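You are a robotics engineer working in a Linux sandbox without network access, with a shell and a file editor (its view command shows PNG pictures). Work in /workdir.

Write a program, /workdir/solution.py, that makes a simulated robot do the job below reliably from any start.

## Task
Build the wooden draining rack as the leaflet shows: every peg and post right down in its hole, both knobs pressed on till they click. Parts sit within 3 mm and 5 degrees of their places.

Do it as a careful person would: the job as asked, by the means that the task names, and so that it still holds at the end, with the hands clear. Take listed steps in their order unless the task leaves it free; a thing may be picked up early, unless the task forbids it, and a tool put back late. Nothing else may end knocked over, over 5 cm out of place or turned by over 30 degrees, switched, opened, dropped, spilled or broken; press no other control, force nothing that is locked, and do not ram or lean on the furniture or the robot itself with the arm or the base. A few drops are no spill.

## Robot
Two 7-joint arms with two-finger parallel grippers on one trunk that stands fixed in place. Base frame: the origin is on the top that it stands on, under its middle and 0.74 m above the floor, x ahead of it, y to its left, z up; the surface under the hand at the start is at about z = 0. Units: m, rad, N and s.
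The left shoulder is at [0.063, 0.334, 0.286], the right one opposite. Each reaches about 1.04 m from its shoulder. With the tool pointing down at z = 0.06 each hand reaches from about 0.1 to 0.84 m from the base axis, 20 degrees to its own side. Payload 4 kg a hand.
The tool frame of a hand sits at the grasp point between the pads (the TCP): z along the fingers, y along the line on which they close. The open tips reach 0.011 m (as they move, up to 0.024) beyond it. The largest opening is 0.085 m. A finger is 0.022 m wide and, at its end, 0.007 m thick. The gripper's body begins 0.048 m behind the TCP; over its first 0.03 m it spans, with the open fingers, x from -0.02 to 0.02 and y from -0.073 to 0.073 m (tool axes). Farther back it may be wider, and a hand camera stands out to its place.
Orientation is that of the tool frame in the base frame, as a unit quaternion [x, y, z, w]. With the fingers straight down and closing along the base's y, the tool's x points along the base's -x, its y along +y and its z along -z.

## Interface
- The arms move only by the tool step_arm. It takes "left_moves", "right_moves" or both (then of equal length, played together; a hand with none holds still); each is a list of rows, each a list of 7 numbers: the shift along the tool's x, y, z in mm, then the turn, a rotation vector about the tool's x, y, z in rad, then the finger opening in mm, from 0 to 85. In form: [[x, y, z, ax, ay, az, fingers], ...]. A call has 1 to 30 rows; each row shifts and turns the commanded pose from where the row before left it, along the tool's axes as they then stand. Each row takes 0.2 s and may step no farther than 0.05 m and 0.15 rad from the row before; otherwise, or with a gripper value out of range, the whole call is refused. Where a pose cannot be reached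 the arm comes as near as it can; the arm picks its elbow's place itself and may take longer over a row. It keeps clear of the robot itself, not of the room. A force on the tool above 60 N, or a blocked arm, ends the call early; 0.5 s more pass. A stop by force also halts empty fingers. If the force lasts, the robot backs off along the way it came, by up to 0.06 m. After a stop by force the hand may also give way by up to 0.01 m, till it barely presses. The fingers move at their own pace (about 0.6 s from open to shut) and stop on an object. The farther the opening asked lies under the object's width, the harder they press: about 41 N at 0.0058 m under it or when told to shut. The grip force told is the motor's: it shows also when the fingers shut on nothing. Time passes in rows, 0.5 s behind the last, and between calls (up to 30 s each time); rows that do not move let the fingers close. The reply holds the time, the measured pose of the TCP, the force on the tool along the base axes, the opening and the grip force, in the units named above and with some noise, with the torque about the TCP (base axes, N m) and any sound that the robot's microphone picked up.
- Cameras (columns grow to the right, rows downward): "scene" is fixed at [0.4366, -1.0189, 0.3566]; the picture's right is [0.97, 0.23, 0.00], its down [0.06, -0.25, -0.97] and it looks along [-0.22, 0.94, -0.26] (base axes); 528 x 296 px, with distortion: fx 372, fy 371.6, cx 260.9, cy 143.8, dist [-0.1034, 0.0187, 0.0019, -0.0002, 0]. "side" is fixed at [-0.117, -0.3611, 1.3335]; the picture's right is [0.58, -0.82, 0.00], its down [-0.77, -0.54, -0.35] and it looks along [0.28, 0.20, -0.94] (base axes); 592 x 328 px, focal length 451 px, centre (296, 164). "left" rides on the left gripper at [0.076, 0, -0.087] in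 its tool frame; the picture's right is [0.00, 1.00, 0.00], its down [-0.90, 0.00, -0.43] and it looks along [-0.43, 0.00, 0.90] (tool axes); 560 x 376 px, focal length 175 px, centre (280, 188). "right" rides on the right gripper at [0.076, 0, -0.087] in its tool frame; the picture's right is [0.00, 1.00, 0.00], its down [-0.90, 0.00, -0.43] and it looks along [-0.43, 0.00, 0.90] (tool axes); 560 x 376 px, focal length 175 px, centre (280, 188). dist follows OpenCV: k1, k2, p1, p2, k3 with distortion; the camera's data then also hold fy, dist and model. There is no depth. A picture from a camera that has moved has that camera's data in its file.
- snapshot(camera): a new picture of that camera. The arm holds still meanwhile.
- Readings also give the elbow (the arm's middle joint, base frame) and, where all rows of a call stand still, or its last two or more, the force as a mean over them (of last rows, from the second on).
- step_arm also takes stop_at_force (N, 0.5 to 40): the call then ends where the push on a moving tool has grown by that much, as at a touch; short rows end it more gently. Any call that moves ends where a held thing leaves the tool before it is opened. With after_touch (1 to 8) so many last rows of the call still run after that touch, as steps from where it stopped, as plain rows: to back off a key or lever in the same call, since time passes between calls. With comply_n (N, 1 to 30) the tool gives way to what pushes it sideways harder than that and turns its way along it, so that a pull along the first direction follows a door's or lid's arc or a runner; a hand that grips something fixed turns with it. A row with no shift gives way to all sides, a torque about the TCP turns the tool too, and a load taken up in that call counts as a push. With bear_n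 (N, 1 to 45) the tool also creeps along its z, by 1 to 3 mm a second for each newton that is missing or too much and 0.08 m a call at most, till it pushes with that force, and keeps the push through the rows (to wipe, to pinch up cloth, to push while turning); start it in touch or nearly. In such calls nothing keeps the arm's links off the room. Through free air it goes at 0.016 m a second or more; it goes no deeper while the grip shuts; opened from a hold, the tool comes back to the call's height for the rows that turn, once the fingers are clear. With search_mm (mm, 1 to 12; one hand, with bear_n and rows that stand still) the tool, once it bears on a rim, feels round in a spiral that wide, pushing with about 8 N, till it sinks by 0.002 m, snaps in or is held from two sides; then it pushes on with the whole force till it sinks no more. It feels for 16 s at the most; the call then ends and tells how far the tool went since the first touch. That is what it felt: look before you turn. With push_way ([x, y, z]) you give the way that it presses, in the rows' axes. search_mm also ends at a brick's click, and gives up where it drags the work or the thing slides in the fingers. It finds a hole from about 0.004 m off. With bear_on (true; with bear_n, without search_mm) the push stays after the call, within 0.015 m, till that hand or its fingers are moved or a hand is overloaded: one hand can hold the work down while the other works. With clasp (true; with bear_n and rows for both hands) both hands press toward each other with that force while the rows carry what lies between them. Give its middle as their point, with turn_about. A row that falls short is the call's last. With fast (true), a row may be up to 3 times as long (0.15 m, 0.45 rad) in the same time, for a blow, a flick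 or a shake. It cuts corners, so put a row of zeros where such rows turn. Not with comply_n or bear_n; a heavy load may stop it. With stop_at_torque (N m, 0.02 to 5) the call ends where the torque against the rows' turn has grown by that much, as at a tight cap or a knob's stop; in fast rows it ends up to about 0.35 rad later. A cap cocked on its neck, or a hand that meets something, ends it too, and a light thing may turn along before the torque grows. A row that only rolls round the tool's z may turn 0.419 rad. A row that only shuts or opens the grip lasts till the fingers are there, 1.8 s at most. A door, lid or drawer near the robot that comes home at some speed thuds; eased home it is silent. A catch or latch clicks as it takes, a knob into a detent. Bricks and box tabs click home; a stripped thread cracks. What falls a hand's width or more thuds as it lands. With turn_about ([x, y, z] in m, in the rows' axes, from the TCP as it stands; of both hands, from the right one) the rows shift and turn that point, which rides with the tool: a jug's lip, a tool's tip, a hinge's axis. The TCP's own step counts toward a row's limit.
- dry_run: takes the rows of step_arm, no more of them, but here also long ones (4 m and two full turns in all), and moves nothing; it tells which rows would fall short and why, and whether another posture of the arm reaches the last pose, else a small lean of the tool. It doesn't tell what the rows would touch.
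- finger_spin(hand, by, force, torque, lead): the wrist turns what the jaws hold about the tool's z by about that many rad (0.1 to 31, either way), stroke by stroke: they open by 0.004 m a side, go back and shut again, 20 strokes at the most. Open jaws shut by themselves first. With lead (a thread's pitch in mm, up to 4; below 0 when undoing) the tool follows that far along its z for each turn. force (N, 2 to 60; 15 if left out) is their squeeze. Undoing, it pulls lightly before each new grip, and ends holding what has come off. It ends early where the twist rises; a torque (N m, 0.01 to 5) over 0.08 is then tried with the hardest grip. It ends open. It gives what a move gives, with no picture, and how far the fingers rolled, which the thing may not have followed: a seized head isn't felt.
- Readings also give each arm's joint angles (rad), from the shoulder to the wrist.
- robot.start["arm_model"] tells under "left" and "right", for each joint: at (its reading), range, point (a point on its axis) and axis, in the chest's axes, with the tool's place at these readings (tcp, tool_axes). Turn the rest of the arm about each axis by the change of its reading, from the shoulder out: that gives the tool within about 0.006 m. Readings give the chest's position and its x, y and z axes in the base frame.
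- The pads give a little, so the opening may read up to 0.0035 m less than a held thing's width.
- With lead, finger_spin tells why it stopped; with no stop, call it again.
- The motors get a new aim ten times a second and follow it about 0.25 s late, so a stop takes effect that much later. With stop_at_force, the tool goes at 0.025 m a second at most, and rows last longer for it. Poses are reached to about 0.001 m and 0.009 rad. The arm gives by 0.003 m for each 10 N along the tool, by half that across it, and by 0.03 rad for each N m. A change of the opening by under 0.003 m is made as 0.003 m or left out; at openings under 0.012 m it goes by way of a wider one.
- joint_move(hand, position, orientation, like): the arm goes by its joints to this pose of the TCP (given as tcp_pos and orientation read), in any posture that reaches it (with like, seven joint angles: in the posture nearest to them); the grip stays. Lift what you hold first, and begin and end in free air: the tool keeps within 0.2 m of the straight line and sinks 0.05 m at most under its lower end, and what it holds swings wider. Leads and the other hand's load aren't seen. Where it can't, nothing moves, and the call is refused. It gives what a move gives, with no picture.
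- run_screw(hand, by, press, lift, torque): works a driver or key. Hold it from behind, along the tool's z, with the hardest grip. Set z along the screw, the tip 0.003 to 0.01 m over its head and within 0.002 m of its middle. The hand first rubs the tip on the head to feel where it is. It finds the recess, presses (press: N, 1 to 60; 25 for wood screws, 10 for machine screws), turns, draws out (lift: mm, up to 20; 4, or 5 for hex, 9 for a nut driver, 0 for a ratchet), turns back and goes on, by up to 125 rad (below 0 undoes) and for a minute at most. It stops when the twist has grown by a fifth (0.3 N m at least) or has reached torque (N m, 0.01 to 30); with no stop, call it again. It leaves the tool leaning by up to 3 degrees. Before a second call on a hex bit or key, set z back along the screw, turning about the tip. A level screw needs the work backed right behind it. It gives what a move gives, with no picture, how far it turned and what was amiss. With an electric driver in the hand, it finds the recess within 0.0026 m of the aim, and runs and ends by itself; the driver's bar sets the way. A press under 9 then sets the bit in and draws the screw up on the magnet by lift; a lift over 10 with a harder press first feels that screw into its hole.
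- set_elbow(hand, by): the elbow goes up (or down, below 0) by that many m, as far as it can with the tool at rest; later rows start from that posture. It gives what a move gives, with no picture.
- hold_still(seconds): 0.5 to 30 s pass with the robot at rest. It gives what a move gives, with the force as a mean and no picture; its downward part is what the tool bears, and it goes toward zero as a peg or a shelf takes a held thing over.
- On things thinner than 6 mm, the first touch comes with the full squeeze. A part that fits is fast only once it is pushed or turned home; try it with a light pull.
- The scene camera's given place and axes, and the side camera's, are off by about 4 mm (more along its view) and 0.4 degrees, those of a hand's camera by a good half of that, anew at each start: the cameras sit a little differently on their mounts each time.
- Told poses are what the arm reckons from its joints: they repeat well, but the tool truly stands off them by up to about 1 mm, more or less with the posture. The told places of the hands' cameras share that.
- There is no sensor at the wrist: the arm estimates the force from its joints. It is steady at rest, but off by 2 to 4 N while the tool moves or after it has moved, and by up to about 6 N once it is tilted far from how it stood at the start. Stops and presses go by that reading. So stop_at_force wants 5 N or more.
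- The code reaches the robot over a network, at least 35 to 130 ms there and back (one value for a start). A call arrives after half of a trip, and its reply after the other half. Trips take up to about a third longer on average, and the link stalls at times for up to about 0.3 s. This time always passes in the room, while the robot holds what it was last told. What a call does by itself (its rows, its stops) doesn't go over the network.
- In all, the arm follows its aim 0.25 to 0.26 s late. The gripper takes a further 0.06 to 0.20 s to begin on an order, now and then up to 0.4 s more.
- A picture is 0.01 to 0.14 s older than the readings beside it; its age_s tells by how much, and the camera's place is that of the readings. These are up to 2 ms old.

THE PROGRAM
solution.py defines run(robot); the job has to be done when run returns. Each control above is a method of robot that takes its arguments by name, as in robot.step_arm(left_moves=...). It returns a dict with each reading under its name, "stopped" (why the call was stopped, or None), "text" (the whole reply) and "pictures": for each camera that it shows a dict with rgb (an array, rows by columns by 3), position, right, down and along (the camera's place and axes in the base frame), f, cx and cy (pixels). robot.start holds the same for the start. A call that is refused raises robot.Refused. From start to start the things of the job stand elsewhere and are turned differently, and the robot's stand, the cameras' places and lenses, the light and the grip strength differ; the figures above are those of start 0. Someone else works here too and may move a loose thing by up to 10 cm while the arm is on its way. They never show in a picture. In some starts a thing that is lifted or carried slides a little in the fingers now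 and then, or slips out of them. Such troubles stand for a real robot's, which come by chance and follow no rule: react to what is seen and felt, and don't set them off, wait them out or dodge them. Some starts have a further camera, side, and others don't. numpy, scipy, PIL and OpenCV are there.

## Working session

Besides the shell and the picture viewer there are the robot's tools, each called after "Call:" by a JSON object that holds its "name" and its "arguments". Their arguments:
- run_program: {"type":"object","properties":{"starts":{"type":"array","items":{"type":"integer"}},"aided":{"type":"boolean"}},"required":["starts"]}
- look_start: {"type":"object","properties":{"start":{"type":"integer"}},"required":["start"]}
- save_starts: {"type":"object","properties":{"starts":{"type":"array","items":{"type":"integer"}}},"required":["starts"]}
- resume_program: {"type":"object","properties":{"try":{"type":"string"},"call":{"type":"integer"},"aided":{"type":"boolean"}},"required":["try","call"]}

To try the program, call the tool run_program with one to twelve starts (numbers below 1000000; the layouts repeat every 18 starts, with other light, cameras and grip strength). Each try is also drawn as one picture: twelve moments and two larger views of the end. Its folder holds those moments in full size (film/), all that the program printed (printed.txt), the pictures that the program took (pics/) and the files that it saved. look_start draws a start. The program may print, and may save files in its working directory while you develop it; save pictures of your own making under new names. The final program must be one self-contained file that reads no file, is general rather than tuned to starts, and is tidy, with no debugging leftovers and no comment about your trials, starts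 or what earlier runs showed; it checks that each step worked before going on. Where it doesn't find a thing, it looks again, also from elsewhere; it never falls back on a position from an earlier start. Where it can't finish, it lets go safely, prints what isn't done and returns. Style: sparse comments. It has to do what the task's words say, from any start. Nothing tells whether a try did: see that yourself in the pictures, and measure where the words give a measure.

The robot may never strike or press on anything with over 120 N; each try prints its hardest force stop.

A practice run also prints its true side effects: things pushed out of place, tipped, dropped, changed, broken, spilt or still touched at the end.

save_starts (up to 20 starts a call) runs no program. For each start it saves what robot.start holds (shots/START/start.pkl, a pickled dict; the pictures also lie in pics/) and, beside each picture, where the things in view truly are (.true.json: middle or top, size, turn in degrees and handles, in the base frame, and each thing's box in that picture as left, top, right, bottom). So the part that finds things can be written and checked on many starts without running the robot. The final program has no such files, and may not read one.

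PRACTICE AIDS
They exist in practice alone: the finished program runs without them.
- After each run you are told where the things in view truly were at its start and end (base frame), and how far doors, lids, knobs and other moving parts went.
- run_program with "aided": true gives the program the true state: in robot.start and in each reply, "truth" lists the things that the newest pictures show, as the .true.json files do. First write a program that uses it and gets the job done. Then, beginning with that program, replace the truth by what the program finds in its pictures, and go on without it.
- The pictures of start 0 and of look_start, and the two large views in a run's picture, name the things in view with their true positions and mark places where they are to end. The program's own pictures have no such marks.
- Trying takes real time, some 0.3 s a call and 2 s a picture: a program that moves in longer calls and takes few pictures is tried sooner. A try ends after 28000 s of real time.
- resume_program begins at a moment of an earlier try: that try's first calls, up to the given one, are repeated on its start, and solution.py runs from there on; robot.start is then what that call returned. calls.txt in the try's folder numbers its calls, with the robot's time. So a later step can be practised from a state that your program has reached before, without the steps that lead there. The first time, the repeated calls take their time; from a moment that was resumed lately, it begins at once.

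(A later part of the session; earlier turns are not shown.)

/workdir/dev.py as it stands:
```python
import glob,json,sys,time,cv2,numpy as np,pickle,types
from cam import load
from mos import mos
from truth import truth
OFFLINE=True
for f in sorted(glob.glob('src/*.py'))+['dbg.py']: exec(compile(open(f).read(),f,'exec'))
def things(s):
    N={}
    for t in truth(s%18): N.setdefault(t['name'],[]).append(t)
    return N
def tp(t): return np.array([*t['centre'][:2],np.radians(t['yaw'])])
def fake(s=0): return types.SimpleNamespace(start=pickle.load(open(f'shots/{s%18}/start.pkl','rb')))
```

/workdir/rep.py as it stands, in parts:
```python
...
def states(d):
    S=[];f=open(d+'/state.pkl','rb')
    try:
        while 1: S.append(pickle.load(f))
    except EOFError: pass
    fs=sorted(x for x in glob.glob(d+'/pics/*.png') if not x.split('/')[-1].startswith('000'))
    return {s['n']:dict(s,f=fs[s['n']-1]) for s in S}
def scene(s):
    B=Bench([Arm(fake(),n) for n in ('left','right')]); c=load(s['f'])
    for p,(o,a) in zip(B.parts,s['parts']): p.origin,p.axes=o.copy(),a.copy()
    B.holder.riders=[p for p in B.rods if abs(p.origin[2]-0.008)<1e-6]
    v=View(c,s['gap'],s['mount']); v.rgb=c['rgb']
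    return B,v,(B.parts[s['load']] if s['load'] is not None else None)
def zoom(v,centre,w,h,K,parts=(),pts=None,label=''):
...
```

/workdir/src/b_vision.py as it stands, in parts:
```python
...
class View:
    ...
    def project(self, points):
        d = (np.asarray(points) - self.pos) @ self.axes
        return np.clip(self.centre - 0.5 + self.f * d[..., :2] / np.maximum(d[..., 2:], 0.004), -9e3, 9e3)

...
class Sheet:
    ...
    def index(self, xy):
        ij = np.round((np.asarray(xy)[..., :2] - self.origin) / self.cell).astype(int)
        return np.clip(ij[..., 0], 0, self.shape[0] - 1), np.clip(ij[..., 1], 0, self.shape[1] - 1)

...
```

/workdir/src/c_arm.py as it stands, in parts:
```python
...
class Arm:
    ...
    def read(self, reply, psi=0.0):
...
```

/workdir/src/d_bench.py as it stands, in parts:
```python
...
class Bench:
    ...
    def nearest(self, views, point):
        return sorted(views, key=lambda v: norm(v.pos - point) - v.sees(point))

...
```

Call:
{"name": "run_program", "arguments": {"starts": [120,115,200,201,302,303,304,305]}}

```text
start 120: the program ran to its end; ended at 767 s after 472 calls; force stops 0; side effects: none; picture: runs/014_start120/film.png
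truly, at the start (base frame, m): rack base middle [0.246, 0.111, 0.015], turned 87.0 degrees; plate peg middle [0.179, 0.361, 0.056], turned -95.0 degrees; plate peg middle [0.183, 0.406, 0.056], turned -95.0 degrees; plate peg middle [0.224, 0.357, 0.056], turned -95.0 degrees; plate peg middle [0.228, 0.402, 0.056], turned -95.0 degrees; plate peg middle [0.269, 0.354, 0.056], turned -95.0 degrees; plate peg middle [0.273, 0.398, 0.056], turned -95.0 degrees; plate peg middle [0.314, 0.35, 0.056], turned -95.0 degrees; plate peg middle [0.318, 0.395, 0.056], turned -95.0 degrees; rail post middle [0.359, 0.346, 0.089], turned -95.0 degrees; rail post middle [0.363, 0.391, 0.089], turned -95.0 degrees; cloth rail middle [0.388, 0.155, 0.007], turned -91.0 degrees; cutlery pot middle [0.113, -0.102, 0.048], turned 137.0 degrees; rail knob middle [0.36, -0.135, 0.013], turned 40.0 degrees; rail knob middle [0.268, -0.204, 0.013], turned -104.0 degrees; rack leaflet middle [0.591, 0.18, 0.133], turned -91.0 degrees
truly, at the end (base frame, m): rack base middle [0.246, 0.111, 0.015], turned 87.0 degrees; plate peg middle [0.291, 0.074, 0.058], turned -54.0 degrees; plate peg middle [0.292, 0.114, 0.058], turned -55.0 degrees; plate peg middle [0.287, -0.006, 0.058], turned -126.0 degrees; plate peg middle [0.289, 0.034, 0.058], turned -38.0 degrees; plate peg middle [0.232, 0.077, 0.058], turned -49.0 degrees; plate peg middle [0.234, 0.116, 0.058], turned -106.0 degrees; plate peg middle [0.229, -0.003, 0.058], turned -54.0 degrees; plate peg middle [0.231, 0.036, 0.058], turned -101.0 degrees; rail post middle [0.188, -0.014, 0.091], turned -65.0 degrees; rail post middle [0.2, 0.241, 0.091], turned 98.0 degrees; cloth rail middle [0.195, 0.114, 0.152], turned -93.0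 degrees; cutlery pot middle [0.27, 0.195, 0.058], turned 140.0 degrees; rail knob middle [0.2, 0.241, 0.172], turned 68.0 degrees; rail knob middle [0.188, -0.014, 0.172], turned -70.0 degrees; plinth ring middle [0.273, -0.665, 0.007], turned -90.0 degrees

start 115: the program ran to its end; ended at 609 s after 404 calls; force stops 0; side effects: none; picture: runs/014_start115/film.png
truly, at the start (base frame, m): rack base middle [0.142, -0.168, 0.015], turned 8.0 degrees; plate peg middle [0.173, 0.084, 0.056], turned -129.0 degrees; plate peg middle [0.202, 0.119, 0.056], turned -129.0 degrees; plate peg middle [0.208, 0.056, 0.056], turned -129.0 degrees; plate peg middle [0.237, 0.091, 0.056], turned -129.0 degrees; plate peg middle [0.243, 0.028, 0.056], turned -129.0 degrees; plate peg middle [0.271, 0.063, 0.056], turned -129.0 degrees; plate peg middle [0.278, -0.001, 0.056], turned -129.0 degrees; plate peg middle [0.306, 0.034, 0.056], turned -129.0 degrees; rail post middle [0.313, -0.029, 0.089], turned -129.0 degrees; rail post middle [0.341, 0.006, 0.089], turned -129.0 degrees; cloth rail middle [0.392, -0.242, 0.007], turned -83.0 degrees; cutlery pot middle [0.291, -0.407, 0.048], turned 179.0 degrees; rail knob middle [0.163, -0.293, 0.013], turned -88.0 degrees; rail knob middle [0.073, -0.421, 0.013], turned -2.0 degrees; rack leaflet middle [0.548, -0.111, 0.133], turned -88.0 degrees
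truly, at the end (base frame, m): rack base middle [0.142, -0.168, 0.015], turned 8.0 degrees; plate peg middle [0.173, 0.084, 0.056], turned -129.0 degrees; plate peg middle [0.202, 0.119, 0.056], turned -129.0 degrees; plate peg middle [0.208, 0.056, 0.056], turned -129.0 degrees; plate peg middle [0.237, 0.091, 0.056], turned -129.0 degrees; plate peg middle [0.243, 0.028, 0.056], turned -129.0 degrees; plate peg middle [0.272, 0.063, 0.056], turned -129.0 degrees; plate peg middle [0.355, 0.361, 0.006], turned -117.0 degrees; plate peg middle [0.307, 0.035, 0.056], turned -129.0 degrees; rail post middle [0.008, -0.134, 0.091], turned -161.0 degrees; rail post middle [0.262, -0.1, 0.091], turned -136.0 degrees; cloth rail middle [0.134, -0.116, 0.152], turned -172.0 degrees; cutlery pot middle [0.291, -0.407, 0.048], turned 179.0 degrees; rail knob middle [0.008, -0.134, 0.172], turned 91.0 degrees; rail knob middle [0.262, -0.1, 0.172], turned 160.0 degrees; rack leaflet middle [0.548, -0.111, 0.133], turned -88.0 degrees
truly, parts that move: white pizza box right lid wing turns from 90 (shut) to 0 (open) degrees: 0 at the start, 0 to 0 on the way, 0 at the end
Looking again: the peg does not go into its hole
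Looking again: the peg slipped out of the fingers
Not done: the peg slipped out of the fingers

start 200: the program ran to its end; ended at 769 s after 451 calls; force stops 0; side effects: none; picture: runs/014_start200/film.png
truly, at the start (base frame, m): rack base middle [0.3, 0.028, 0.015], turned -97.0 degrees; plate peg middle [0.171, 0.271, 0.056], turned -101.0 degrees; plate peg middle [0.179, 0.315, 0.056], turned -101.0 degrees; plate peg middle [0.215, 0.263, 0.056], turned -101.0 degrees; plate peg middle [0.224, 0.307, 0.056], turned -101.0 degrees; plate peg middle [0.259, 0.254, 0.056], turned -101.0 degrees; plate peg middle [0.268, 0.298, 0.056], turned -101.0 degrees; plate peg middle [0.303, 0.245, 0.056], turned -101.0 degrees; plate peg middle [0.312, 0.289, 0.056], turned -101.0 degrees; rail post middle [0.347, 0.237, 0.089], turned -101.0 degrees; rail post middle [0.356, 0.281, 0.089], turned -101.0 degrees; cloth rail middle [0.425, -0.033, 0.007], turned -91.0 degrees; cutlery pot middle [0.391, -0.286, 0.048], turned 116.0 degrees; rail knob middle [0.177, -0.15, 0.013], turned -140.0 degrees; rail knob middle [0.277, -0.219, 0.013], turned 14.0 degrees; rack leaflet middle [0.624, 0.031, 0.133], turned -90.0 degrees
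truly, at the end (base frame, m): rack base middle [0.301, 0.028, 0.015], turned -97.0 degrees; plate peg middle [0.259, 0.068, 0.058], turned 153.0 degrees; plate peg middle [0.254, 0.028, 0.058], turned 157.0 degrees; plate peg middle [0.268, 0.148, 0.058], turned 79.0 degrees; plate peg middle [0.264, 0.108, 0.058], turned 145.0 degrees; plate peg middle [0.316, 0.062, 0.058], turned 119.0 degrees; plate peg middle [0.312, 0.022, 0.058], turned 85.0 degrees; plate peg middle [0.325, 0.141, 0.058], turned 163.0 degrees; plate peg middle [0.321, 0.101, 0.058], turned 83.0 degrees; rail post middle [0.367, 0.149, 0.091], turned -22.0 degrees; rail post middle [0.337, -0.105, 0.091], turned -152.0 degrees; cloth rail middle [0.352, 0.022, 0.152], turned -97.0 degrees; cutlery pot middle [0.27, -0.055, 0.058], turned -119.0 degrees; rail knob middle [0.367, 0.149, 0.172], turned -71.0 degrees; rail knob middle [0.337, -0.105, 0.172], turned 21.0 degrees; white pizza box lid flap middle [0.308, 0.715, 0.002], turned to 0.0 degrees (shut 90.0, open 0.0)
truly, parts that move: white pizza box lid flap turns from 90 (shut) to 0 (open) degrees: 0 at the start, 0 to 0 on the way, 0 at the end

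start 201: the program ran to its end; ended at 745 s after 459 calls; force stops 0; side effects: none; picture: runs/014_start201/film.png
truly, at the start (base frame, m): rack base middle [0.302, -0.07, 0.015], turned -89.0 degrees; plate peg middle [0.181, 0.231, 0.056], turned -92.0 degrees; plate peg middle [0.183, 0.276, 0.056], turned -92.0 degrees; plate peg middle [0.226, 0.229, 0.056], turned -92.0 degrees; plate peg middle [0.228, 0.274, 0.056], turned -92.0 degrees; plate peg middle [0.271, 0.228, 0.056], turned -92.0 degrees; plate peg middle [0.273, 0.273, 0.056], turned -92.0 degrees; plate peg middle [0.316, 0.226, 0.056], turned -92.0 degrees; plate peg middle [0.318, 0.271, 0.056], turned -92.0 degrees; rail post middle [0.361, 0.225, 0.089], turned -92.0 degrees; rail post middle [0.363, 0.27, 0.089], turned -92.0 degrees; cloth rail middle [0.431, -0.219, 0.007], turned -82.0 degrees; cutlery pot middle [0.35, -0.318, 0.048], turned 175.0 degrees; rail knob middle [0.271, -0.316, 0.013], turned 96.0 degrees; rail knob middle [0.258, -0.358, 0.013], turned 0.0 degrees; rack leaflet middle [0.587, -0.04, 0.133], turned -90.0 degrees
truly, at the end (base frame, m): rack base middle [0.302, -0.07, 0.015], turned -89.0 degrees; plate peg middle [0.255, -0.035, 0.058], turned -136.0 degrees; plate peg middle [0.274, -0.041, 0.036], turned 170.0 degrees; plate peg middle [0.253, 0.044, 0.058], turned 86.0 degrees; plate peg middle [0.254, 0.004, 0.058], turned 170.0 degrees; plate peg middle [0.313, -0.034, 0.058], turned 129.0 degrees; plate peg middle [0.314, -0.074, 0.058], turned 100.0 degrees; plate peg middle [0.311, 0.046, 0.058], turned 119.0 degrees; plate peg middle [0.312, 0.006, 0.058], turned 92.0 degrees; rail post middle [0.351, 0.06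, 0.091], turned 25.0 degrees; rail post middle [0.357, -0.196, 0.091], turned -139.0 degrees; cloth rail middle [0.354, -0.069, 0.152], turned -89.0 degrees; cutlery pot middle [0.35, -0.318, 0.048], turned 175.0 degrees; rail knob middle [0.357, -0.196, 0.172], turned -168.0 degrees; rail knob middle [0.351, 0.06, 0.172], turned -108.0 degrees; base seal middle [0.238, -0.53, 0.023], turned -90.0 degrees
truly, parts that move: white pizza box lid flap turns from 90 (shut) to 0 (open) degrees: 0 at the start, 0 to 0 on the way, 0 at the end
Looking again: the peg slipped out of the fingers
Not done: the peg slipped out of the fingers

start 302: the program ran to its end; ended at 464 s after 285 calls; force stops 0; side effects: none; picture: runs/014_start302/film.png
truly, at the start (base frame, m): rack base middle [0.286, -0.037, 0.015], turned -93.0 degrees; plate peg middle [0.243, 0.197, 0.056], turned -102.0 degrees; plate peg middle [0.252, 0.241, 0.056], turned -102.0 degrees; plate peg middle [0.286, 0.187, 0.056], turned -102.0 degrees; plate peg middle [0.296, 0.231, 0.056], turned -102.0 degrees; plate peg middle [0.33, 0.177, 0.056], turned -102.0 degrees; plate peg middle [0.34, 0.221, 0.056], turned -102.0 degrees; plate peg middle [0.374, 0.168, 0.056], turned -102.0 degrees; plate peg middle [0.384, 0.212, 0.056], turned -102.0 degrees; rail post middle [0.418, 0.158, 0.089], turned -102.0 degrees; rail post middle [0.428, 0.202, 0.089], turned -102.0 degrees; cloth rail middle [0.42, -0.204, 0.007], turned 91.0 degrees; cutlery pot middle [0.316, -0.259, 0.048], turned -125.0 degrees; rail knob middle [0.191, -0.223, 0.013], turned 82.0 degrees; rail knob middle [0.152, -0.292, 0.013], turned 177.0 degrees; rack leaflet middle [0.581, -0.031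, 0.133], turned -91.0 degrees
truly, at the end (base frame, m): rack base middle [0.286, -0.037, 0.015], turned -93.0 degrees; plate peg middle [0.243, 0.197, 0.056], turned -102.0 degrees; plate peg middle [0.252, 0.241, 0.056], turned -102.0 degrees; plate peg middle [0.286, 0.187, 0.056], turned -102.0 degrees; plate peg middle [0.296, 0.231, 0.056], turned -102.0 degrees; plate peg middle [0.33, 0.177, 0.056], turned -102.0 degrees; plate peg middle [0.34, 0.221, 0.056], turned -102.0 degrees; plate peg middle [0.374, 0.168, 0.056], turned -102.0 degrees; plate peg middle [0.384, 0.212, 0.056], turned -102.0 degrees; rail post middle [0.344, 0.088, 0.091], turned -105.0 degrees; rail post middle [0.331, -0.168, 0.091], turned 96.0 degrees; cloth rail middle [0.339, -0.039, 0.152], turned 87.0 degrees; cutlery pot middle [0.316, -0.259, 0.048], turned -125.0 degrees; rail knob middle [0.344, 0.088, 0.172], turned -19.0 degrees; rail knob middle [0.094, 0.623, 0.011], turned 46.0 degrees; peg holder middle [0.335, 0.199, 0.012], turned -102.0 degrees
truly, parts that move: white pizza box lid flap turns from 90 (shut) to 0 (open) degrees: 0 at the start, 0 to 0 on the way, 0 at the end
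Looking again: the base is not where it was
Looking again: the knob slipped out of the fingers
solution.py:452: RuntimeWarning: divide by zero encountered in divide
  share = 1 / (abs(normal) @ abs(normal).sum(0))
solution.py:453: RuntimeWarning: invalid value encountered in matmul
  score = np.tanh(fall / contrast) @ share / share.sum() - 0.1 * (norm(shifts) / reach) ** 2
solution.py:466: RuntimeWarning: invalid value encountered in matmul
  return x[:2], (agree @ share) / max(shown @ share, 0.5 * share.sum())
Not done: the knob slipped out of the fingers

start 303: the program ran to its end; ended at 781 s after 503 calls; force stops 0; side effects: none; picture: runs/014_start303/film.png
truly, at the start (base frame, m): rack base middle [0.224, -0.028, 0.015], turned -63.0 degrees; plate peg middle [0.151, 0.241, 0.056], turned -108.0 degrees; plate peg middle [0.165, 0.283, 0.056], turned -108.0 degrees; plate peg middle [0.194, 0.227, 0.056], turned -108.0 degrees; plate peg middle [0.208, 0.269, 0.056], turned -108.0 degrees; plate peg middle [0.236, 0.213, 0.056], turned -108.0 degrees; plate peg middle [0.25, 0.255, 0.056], turned -108.0 degrees; plate peg middle [0.279, 0.199, 0.056], turned -108.0 degrees; plate peg middle [0.293, 0.241, 0.056], turned -108.0 degrees; rail post middle [0.322, 0.185, 0.089], turned -108.0 degrees; rail post middle [0.336, 0.227, 0.089], turned -108.0 degrees; cloth rail middle [0.399, -0.046, 0.007], turned -92.0 degrees; cutlery pot middle [0.382, -0.27, 0.048], turned 122.0 degrees; rail knob middle [0.282, -0.317, 0.013], turned -78.0 degrees; rail knob middle [0.111, -0.23, 0.013], turned 162.0 degrees; rack leaflet middle [0.551, 0.04, 0.133], turned -95.0 degrees
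truly, at the end (base frame, m): rack base middle [0.224, -0.028, 0.015], turned -63.0 degrees; plate peg middle [0.167, -0.017, 0.058], turned -124.0 degrees; plate peg middle [0.185, -0.053, 0.058], turned -134.0 degrees; plate peg middle [0.131, 0.053, 0.058], turned 16.0 degrees; plate peg middle [0.149, 0.018, 0.058], turned -119.0 degrees; plate peg middle [0.219, 0.008, 0.058], turned 143.0 degrees; plate peg middle [0.237, -0.027, 0.058], turned 130.0 degrees; plate peg middle [0.183, 0.08, 0.058], turned 145.0 degrees; plate peg middle [0.201, 0.044, 0.058], turned 118.0 degrees; rail post middle [0.213, 0.11, 0.091], turned -49.0 degrees; rail post middle [0.328, -0.119, 0.091], turned -148.0 degrees; cloth rail middle [0.27, -0.005, 0.152], turned -63.0 degrees; cutlery pot middle [0.245, -0.112, 0.058], turned -78.0 degrees; rail knob middle [0.213, 0.11, 0.172], turned -107.0 degrees; rail knob middle [0.328, -0.119, 0.172], turned -16.0 degrees; base seal middle [0.238, -0.53, 0.023], turned -90.0 degrees
truly, parts that move: white pizza box lid flap turns from 90 (shut) to 0 (open) degrees: 0 at the start, 0 to 0 on the way, 0 at the end
Looking again: the holder is not where it was

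start 304: the program ran to its end; ended at 845 s after 509 calls; force stops 0; side effects: none; picture: runs/014_start304/film.png
truly, at the start (base frame, m): rack base middle [0.281, 0.034, 0.015], turned -88.0 degrees; plate peg middle [0.183, 0.237, 0.056], turned -72.0 degrees; plate peg middle [0.169, 0.28, 0.056], turned -72.0 degrees; plate peg middle [0.226, 0.251, 0.056], turned -72.0 degrees; plate peg middle [0.211, 0.294, 0.056], turned -72.0 degrees; plate peg middle [0.268, 0.265, 0.056], turned -72.0 degrees; plate peg middle [0.254, 0.308, 0.056], turned -72.0 degrees; plate peg middle [0.311, 0.28, 0.056], turned -72.0 degrees; plate peg middle [0.297, 0.322, 0.056], turned -72.0 degrees; rail post middle [0.354, 0.294, 0.089], turned -72.0 degrees; rail post middle [0.34, 0.337, 0.089], turned -72.0 degrees; cloth rail middle [0.419, 0.02, 0.007], turned 97.0 degrees; cutlery pot middle [0.322, -0.233, 0.048], turned -157.0 degrees; rail knob middle [0.137, -0.053, 0.013], turned 86.0 degrees; rail knob middle [0.214, -0.347, 0.013], turned 116.0 degrees; rack leaflet middle [0.604, 0.045, 0.133], turned -96.0 degrees
truly, at the end (base frame, m): rack base middle [0.281, 0.034, 0.015], turned -88.0 degrees; plate peg middle [0.234, 0.066, 0.058], turned -120.0 degrees; plate peg middle [0.235, 0.027, 0.058], turned 171.0 degrees; plate peg middle [0.23, 0.147, 0.058], turned 131.0 degrees; plate peg middle [0.232, 0.106, 0.058], turned 171.0 degrees; plate peg middle [0.291, 0.069, 0.058], turned 125.0 degrees; plate peg middle [0.293, 0.029, 0.058], turned 110.0 degrees; plate peg middle [0.288, 0.149, 0.058], turned 155.0 degrees; plate peg middle [0.29, 0.109, 0.058], turned 99.0 degrees; rail post middle [0.328, 0.164, 0.091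], turned -11.0 degrees; rail post middle [0.338, -0.093, 0.091], turned -130.0 degrees; cloth rail middle [0.334, 0.035, 0.152], turned 92.0 degrees; cutlery pot middle [0.265, -0.051, 0.058], turned -148.0 degrees; rail knob middle [0.338, -0.093, 0.172], turned 109.0 degrees; rail knob middle [0.328, 0.164, 0.172], turned -40.0 degrees; plinth ring middle [0.273, -0.765, 0.007], turned -90.0 degrees
truly, parts that move: white pizza box right lid wing turns from 90 (shut) to 0 (open) degrees: 0 at the start, 0 to 0 on the way, 0 at the end
Looking again: the base is not where it was

start 305: the program ran to its end; ended at 789 s after 494 calls; force stops 0; side effects: none; picture: runs/014_start305/film.png
truly, at the start (base frame, m): rack base middle [0.238, 0.025, 0.015], turned 122.0 degrees; plate peg middle [0.18, 0.233, 0.056], turned -90.0 degrees; plate peg middle [0.18, 0.278, 0.056], turned -90.0 degrees; plate peg middle [0.225, 0.232, 0.056], turned -90.0 degrees; plate peg middle [0.225, 0.277, 0.056], turned -90.0 degrees; plate peg middle [0.27, 0.232, 0.056], turned -90.0 degrees; plate peg middle [0.27, 0.277, 0.056], turned -90.0 degrees; plate peg middle [0.315, 0.232, 0.056], turned -90.0 degrees; plate peg middle [0.315, 0.277, 0.056], turned -90.0 degrees; rail post middle [0.36, 0.231, 0.089], turned -90.0 degrees; rail post middle [0.36, 0.276, 0.089], turned -90.0 degrees; cloth rail middle [0.422, 0.03, 0.007], turned 86.0 degrees; cutlery pot middle [0.448, -0.301, 0.048], turned 78.0 degrees; rail knob middle [0.355, -0.21, 0.013], turned -92.0 degrees; rail knob middle [0.265, -0.18, 0.013], turned -175.0 degrees; rack leaflet middle [0.605, 0.02, 0.133], turned -88.0 degrees
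truly, at the end (base frame, m): rack base middle [0.238, 0.025, 0.015], turned 122.0 degrees; plate peg middle [0.295, 0.019, 0.058], turned 76.0 degrees; plate peg middle [0.274, 0.053, 0.058], turned 28.0 degrees; plate peg middle [0.337, -0.049, 0.058], turned -68.0 degrees; plate peg middle [0.316, -0.015, 0.058], turned 6.0 degrees; plate peg middle [0.246, -0.011, 0.058], turned -19.0 degrees; plate peg middle [0.225, 0.023, 0.058], turned -57.0 degrees; plate peg middle [0.288, -0.079, 0.058], turned -16.0 degrees; plate peg middle [0.267, -0.045, 0.058], turned -52.0 degrees; rail post middle [0.26, -0.111, 0.091], turned -60.0 degrees; rail post middle [0.126, 0.107, 0.091], turned -154.0 degrees; cloth rail middle [0.193, -0.003, 0.152], turned 122.0 degrees; cutlery pot middle [0.209, 0.107, 0.058], turned 37.0 degrees; rail knob middle [0.26, -0.111, 0.172], turned -86.0 degrees; rail knob middle [0.126, 0.106, 0.172], turned 161.0 degrees; plinth ring middle [0.273, -0.765, 0.007], turned -90.0 degrees
truly, parts that move: white pizza box lid flap turns from 90 (shut) to 0 (open) degrees: 0 at the start, 0 to 0 on the way, 0 at the end
Looking again: the base is not where it was
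```

```bash
cd /workdir && for s in 201 302; do echo == $s; grep -B7 "TROUBLE.*slipped" runs/014_start$s/log.txt | cut -c1-260; done; echo == 115;  grep -B3 "TROUBLE.*slipped" runs/014_start115/log.txt | cut -c1-260; awk '/RESULT knob/{c++} c==2' runs/014_start115/log.txt | grep -m36 "gauge\|lowered\|plan\|TROUBLE\|sight" | cut -c1-130 | tr -s ' ' | tr '\n' ';'; echo; for s in 302 303 304 305; do grep -B3 "TROUBLE.*where" runs/014_start$s/log.txt | cut -c1-160; done
```

```text
== 201
   sight holder [0.390 0.078 -0.657] 1.000
      l t706 1 [183.3 273.8 149.9] -0.421 0.449 F-0,-1,2 g30.4    
      l t709 2 [181.9 274.7 97.1] -0.422 0.450 F0,0,1 g30.4  {'stop_a': 8}  
      l t710 2 [181.8 274.7 97.1] -0.422 0.450 F0,1,1 g12.1    
      l t712 3 [182.0 274.2 122.5] -0.422 0.450 F1,-0,0 g12.1 foot [180.4 274.9 33.4]   
   dry left 10 every row is in reach
      l t717 26 [271.0 -23.9 287.8] -1.575 0.455 F2,-1,-1 g0.0 foot [271.3 -21.7 198.7]  STOP  the held thing left the tool; the commanded pose  (heard: thud)
TROUBLE the peg slipped out of the fingers
== 302
   stayed holder [-1.4 1.3 -6.5] 0.982
   stayed pot [1.115 1.635 -0.000] 0.915
   dry right 10 every row is in reach
      r t364 19 [347.3 -452.9 400.2] 0.851 0.001 F-0,1,-1 g38.0    
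      r t368 18 [180.0 -640.3 399.3] -1.203 0.000 F-1,0,0 g38.0    
   dry left 17 every row is in reach
      l t370 21 [239.4 599.3 399.7] 1.172 -0.001 F-2,0,1 g0.0 foot [241.5 604.8 370.0]  STOP  the held thing left the tool; the commanded pose  (heard: thud)
TROUBLE the knob slipped out of the fingers
== 115
    look#73 l
   dry left 6 every row is in reach
      l t568 11 [325.6 344.7 361.5] -0.007 0.146 F-1,1,-0 g0.0 foot [299.3 345.6 274.6]  STOP  the held thing left the tool; the commanded pose  (heard: thud)
TROUBLE the peg slipped out of the fingers
 sight base [0.025 0.620 -0.226] 0.903;plan peg 21.705 left 0.030 [0.277 0.002 0.098 -0.686 -0.150] [0.0 -0.2 0.1 -4.3 -0.1]; sight holder [0.009 0.324 -1.973] 0.944; sight holder [0.305 -0.176 -0.326] 0.920; sight base [1.136 1.354 0.676] 0.902; sight base [-0.422 -0.097 -3.799] 0.850; gauge [0.173 2.137 0.000] 0.000; gauge [-0.920 3.748 0.000] 0.000; lowered (0 0) [0.3 -0.3 19.5]; sight base [0.122 0.237 0.914] 0.847; gauge [1.051 0.380 0.000] 0.000; gauge [2.9 5.5 0.0] 0.000; lowered (0 0) [0.4 -0.8 19.5]; sight base [0.154 -0.515 -0.600] 0.835; gauge [-0.173 0.520 0.000] 0.000; gauge [0.029 0.862 0.000] 0.000; lowered [0.002 0.000] [2.4 0.1 19.5]; sight base [-0.001 0.202 -1.561] 0.835; gauge [2.211 -1.052 -0.000] 0.000; gauge [7.6 20.2 -0.0] 0.313; lowered [-0.001 0.002] [-0.6 1.7 19.5]; sight base [0.3 1.2 -12.2] 0.806; gauge [-1.290 1.921 0.000] 0.000; gauge [9.0 13.2 0.0] 0.357; lowered [-0.001 -0.002] [-0.2 -2.2 19.5]; sight base [-0.3 0.8 -5.6] 0.800; gauge [2.170 -1.026 -0.000] 0.000; gauge [8.3 11.9 -0.0] 0.362; lowered [0.001 0.002] [0.0 1.2 19.5]; sight base [0.224 0.230 -0.471] 0.691; gauge [-1.305 1.925 -0.000] 0.000; gauge [6.6 10.4 -0.0] 0.303; lowered [-0.002 -0.000] [-1.6 -0.5 19.5]; sight base [-0.801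 -0.229 -0.431] 0.656; gauge [-0.600 -1.468 0.000] 0.000; gauge [9.9 10.5 0.0] 0.345;
      l t315 13 [333.7 -160.2 228.7] 0.923 0.455 F-3,1,2 g23.1 foot [329.0 -166.4 199.5]   
    look#41 l
   sight base [1.544 0.218 2.540] 0.571
TROUBLE the base is not where it was
      r t139 22 [320.9 183.0 220.8] 1.605 -0.003 F-1,-2,0 g34.5    
    look#15 r
   sight holder [0.346 2.891 -0.625] 0.525
TROUBLE the holder is not where it was
      l t270 1 [328.5 156.8 217.4] -1.356 0.453 F-1,-0,1 g23.5 foot [326.8 164.8 188.6] {'stop_a': 12}  
    look#35 l
   sight base [0.226 -0.258 -1.788] 0.567
TROUBLE the base is not where it was
      r t680 4 [211.9 107.4 153.6] 1.041 0.149 F1,-0,-3 g54.9 foot [211.3 107.5 74.9] {'stop_a': 12}  
    look#95 r
   sight base [-0.397 -0.618 -3.760] 0.522
TROUBLE the base is not where it was
```

```bash
cd /workdir && awk '/RESULT knob/{c++} c==2' runs/014_start115/log.txt | grep -m12 "look#" | tr '\n' ' '; python3 rep.py 014_115:42,43,44,45,47,55
```

```text
    look#41 r     look#42 l     look#43 l     look#44 l     look#45 l     look#46 l     look#47 l     look#48 l     look#49 l     look#50 l     look#51 l     look#52 l 
```

View /workdir/viz/a.png

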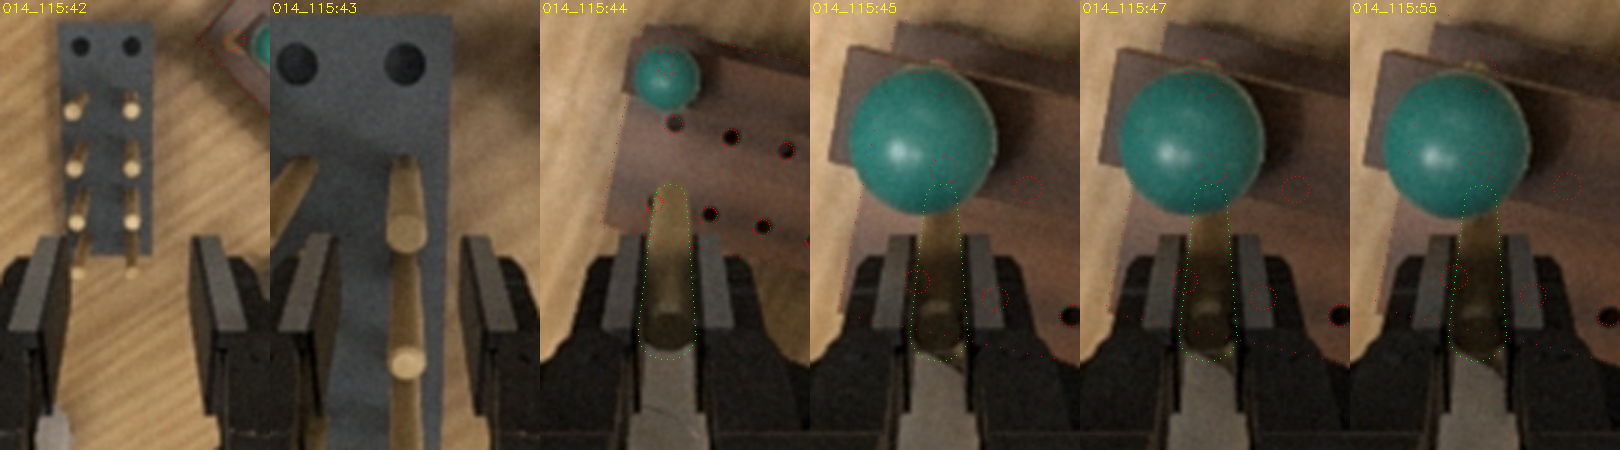

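```bash
cd /workdir && grep -A22 "look#45" runs/014_start115/log.txt | cut -c1-150; grep "plan" runs/014_start115/log.txt | cut -c1-120; cp runs/014_start115/film.png viz/f.png; ls runs/014_start115/film | head -30
```

```text
    look#45 l
   sight base [-0.422 -0.097 -3.799] 0.850
      l t422 1 [26.4 -170.8 128.4] -4.341 -0.160 F-1,1,-0 g12.0 foot [25.9 -169.8 38.0] {'stop_a': 8}  
    look#46 l
   gauge [0.173 2.137 0.000] 0.000
   gauge [-0.920 3.748 0.000] 0.000
      l t423 1 [26.3 -170.5 123.9] -4.341 -0.160 F-1,1,0 g12.0 foot [25.8 -169.5 33.5] {'stop_a': 8}  
      l t425 5 [26.5 -171.1 120.7] -4.343 -0.161 F-1,1,1 g12.0 foot [26.1 -169.9 30.3] {'stop_a': 7} STOP  the force on the tool changed by as much as
   lowered (0 0) [0.3 -0.3 19.5]
      l t427 4 [25.7 -170.9 166.5] -4.341 -0.160 F-1,-0,0 g12.0 foot [25.2 -169.9 75.3]   
    look#47 l
   sight base [0.122 0.237 0.914] 0.847
      l t429 1 [26.8 -169.6 128.0] -4.341 -0.160 F-1,0,0 g12.0 foot [26.3 -168.6 36.8] {'stop_a': 8}  
      l t430 1 [26.5 -171.1 128.7] -4.344 -0.160 F-1,0,0 g12.0 foot [26.0 -170.1 37.5] {'stop_a': 8}  
      l t430 1 [26.6 -171.1 128.8] -4.341 -0.160 F-1,0,0 g12.0 foot [26.1 -170.1 37.6] {'stop_a': 8}  
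      l t431 1 [26.8 -170.3 128.9] -4.341 -0.160 F-1,0,0 g12.0 foot [26.3 -169.3 37.7] {'stop_a': 8}  
    look#48 l
   gauge [1.051 0.380 0.000] 0.000
   gauge [2.9 5.5 0.0] 0.000
      l t432 1 [25.7 -170.0 125.3] -4.344 -0.160 F-1,1,1 g12.0 foot [25.2 -169.0 34.1] {'stop_a': 8}  
      l t433 1 [26.6 -170.2 125.4] -4.343 -0.160 F-1,1,1 g12.0 foot [26.1 -169.2 34.2] {'stop_a': 8}  
      l t435 6 [26.9 -171.4 120.5] -4.343 -0.160 F-0,0,2 g12.0 foot [26.4 -170.4 29.3] {'stop_a': 7} STOP  the force on the tool changed by as much as
   lowered (0 0) [0.4 -0.8 19.5]
plan post 1.460 right 0.034 [0.311 -0.027 0.130 3.377 0.300] [0.005 -0.134 0.132 2.840 0.300]
plan post 0.120 right 0.034 [0.340 0.005 0.130 2.075 0.000] [0.260 -0.101 0.132 0.853 0.000]
plan post 0.190 right 0.034 [0.340 0.005 0.130 -1.025 0.000] [0.260 -0.101 0.132 0.853 0.000]
plan post 0.540 right 0.034 [0.339 0.006 0.130 2.775 0.150] [0.261 -0.100 0.132 0.853 0.150]
plan post 0.720 left 0.034 [0.340 0.005 0.130 -1.059 0.000] [0.260 -0.101 0.132 -1.135 0.000]
plan rail 1.780 left 0.042 [0.391 -0.249 0.029 -1.444 -0.300] [0.128 -0.116 0.174 -3.009 -0.300]
plan knob 6.054 left 0.042 [0.164 -0.292 0.030 0.187 0.300] [0.003 -0.133 0.189 -2.883 0.300]
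plan knob 7.205 right 0.042 [0.071 -0.430 0.029 -1.466 0.600] [0.263 -0.089 0.188 1.454 0.600]
plan peg 21.705 left 0.030 [0.277 0.002 0.098 -0.686 -0.150] [0.0 -0.2 0.1 -4.3 -0.1]
00_0s.png
01_24s.png
02_55s.png
03_89s.png
04_118s.png
05_151s.png
06_207s.png
07_260s.png
08_324s.png
09_403s.png
10_499s.png
11_609s.png
```

```bash
cd /workdir; cat > t13.py <<'EOF'
from rep import *
out=[];out2=[]
for d,P in (('014_start115',(0.355,0.361,0.006)),('014_start201',(0.274,-0.041,0.036)),('014_start302',(0.094,0.623,0.011))):
    S=states('runs/'+d); L=open('runs/'+d+'/log.txt').read()
    n0=int(L[L.index('slipped'):].split('look#')[1].split()[0])
    V=[scene(S[n])[1] for n in S if n>=n0]; B=scene(S[n0])[0]; P=np.array(P)
    for v in B.nearest(V,P)[:4]:
        out.append(zoom(v,v.project(P),100,100,4,label=d))
mos(out,'viz/a.png',4,1)
EOF
python3 t13.py
```

```text
(no output)
```

View /workdir/viz/a.png

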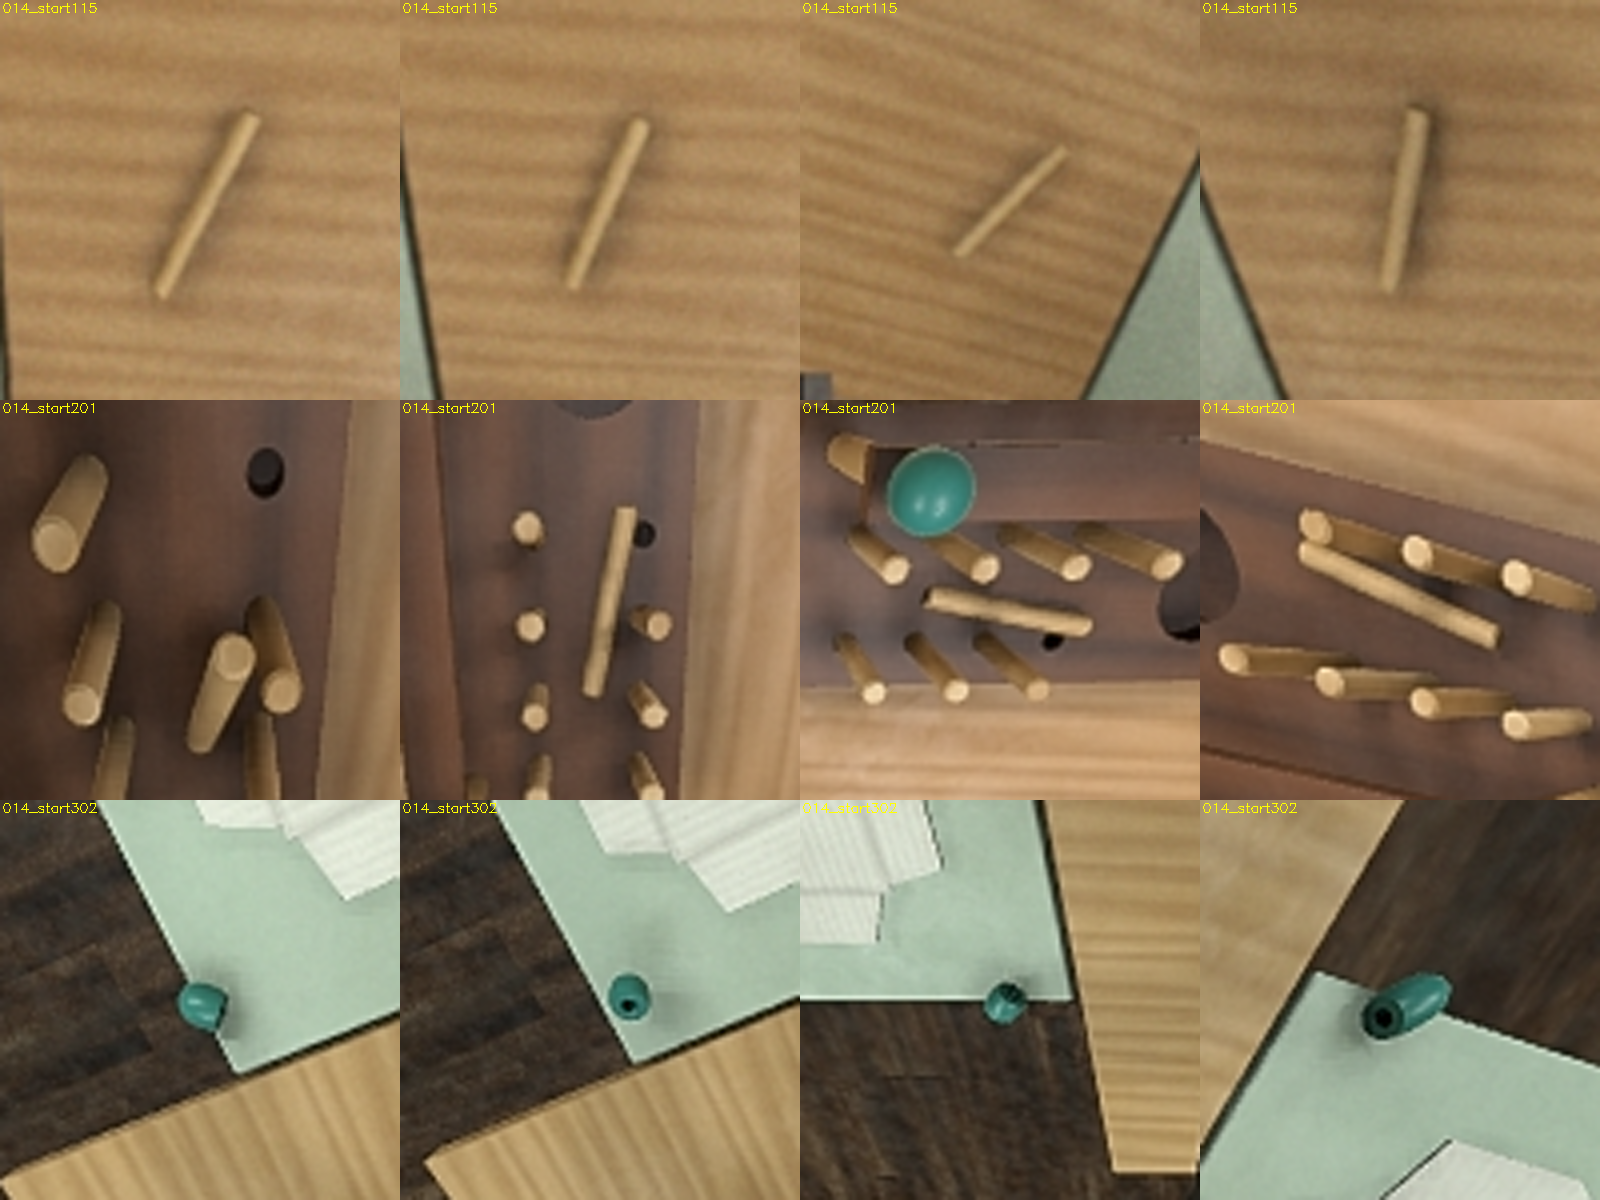

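```bash
cd /workdir && ls && wc -l src/*.py && cat mk.sh dbg.py ed.py
```

```text
__pycache__
cam.py
core0.py
dbg.py
dev.py
e1.py
e2.py
e3.py
e4.py
e5.py
e6.py
e7.py
e8.py
e9.py
ed.py
exp1.py
exp2.py
exp3.py
exp4.py
lay.py
lib0.py
mk.sh
mos.py
pics
rep.py
runs
shots
solution.py
src
src_old_ctx2
start0
stats.py
t1.py
t10.py
t11.py
t12.py
t13.py
t2.py
t3.py
t4.py
t5.py
t6.py
t7.py
t8.py
t9.py
truth.py
viz
x1.py
x_core.py
  201 src/a_geom.py
  326 src/b_vision.py
  231 src/c_arm.py
  188 src/d_bench.py
  435 src/e_job.py
 1381 total
cat src/*.py dbg.py $1 > solution.py && python3 -m py_compile solution.py

np.set_printoptions(suppress=True,linewidth=250,precision=3)
import os,time
LOG=open('log.txt','w') if not globals().get('OFFLINE') else None
def _f(x):
    if isinstance(x,(float,np.floating)): return '%.3f'%x
    if isinstance(x,(tuple,list)): return '('+' '.join(_f(y) for y in x)+')'
    if isinstance(x,np.ndarray) and x.ndim==1: return '['+' '.join(('%.1f' if abs(x).max()>4 else '%.3f')%y for y in x)+']'
    return str(x)
NCALL=[0]
def note(*a):
    s=' '.join(_f(x) for x in a)
    if LOG: LOG.write(s+'\n'); LOG.flush()
    elif globals().get('VERBOSE'): print(s)
def note_move(arm,r,rows,how):
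    ex=[l[:150] for l in r['text'].split('\n') if not l.startswith(('left_','right_','chest','clock','truth','left joints','right joints','stopped'))]
    note('     ',arm.name[0],'t%.0f'%r['clock'],len(rows),arm.tcp*1000,'%.3f %.3f'%tuple(arm.pose[3:]),'F%.0f,%.0f,%.0f'%tuple(arm.force),'g%.1f'%(arm.gap*1000),
         ('foot '+_f(arm.load.origin*1000)) if arm.load else '',{k[:6]:v for k,v in how.items() if k!='push_way'} or '',('STOP '+r['stopped'].split(':',1)[-1][:50]) if r['stopped'] else '',ex or '')
_look=Arm.look
def _look2(self):
    v=_look(self); NCALL[0]+=1; v.n=NCALL[0]
    note('    look#%d'%NCALL[0],self.name[0])
    if LOG and 'JOB' in globals():
        import pickle
        B=JOB[0].bench
        with open('state.pkl','ab') as f: pickle.dump(dict(n=NCALL[0],arm=self.name,gap=self.gap,mount=self.mount,load=B.parts.index(self.load) if self.load else None,parts=[(p.origin,p.axes) for p in B.parts]),f)
    return v
Arm.look=_look2
_init=Job.__init__
def _init2(self,robot):
    _init(self,robot); globals()['JOB']=[self]
Job.__init__=_init2
def sub(f,a,b):
    s=open(f).read(); assert a in s,(f,a); open(f,'w').write(s.replace(a,b))
def cut(f,a,b,new):
    s=open(f).read(); i=s.index(a); j=s.index(b,i) if b else len(s); open(f,'w').write(s[:i]+new+s[j:])
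G,V,A,B,E=['src/'+x for x in ('a_geom.py','b_vision.py','c_arm.py','d_bench.py','e_job.py')]
```

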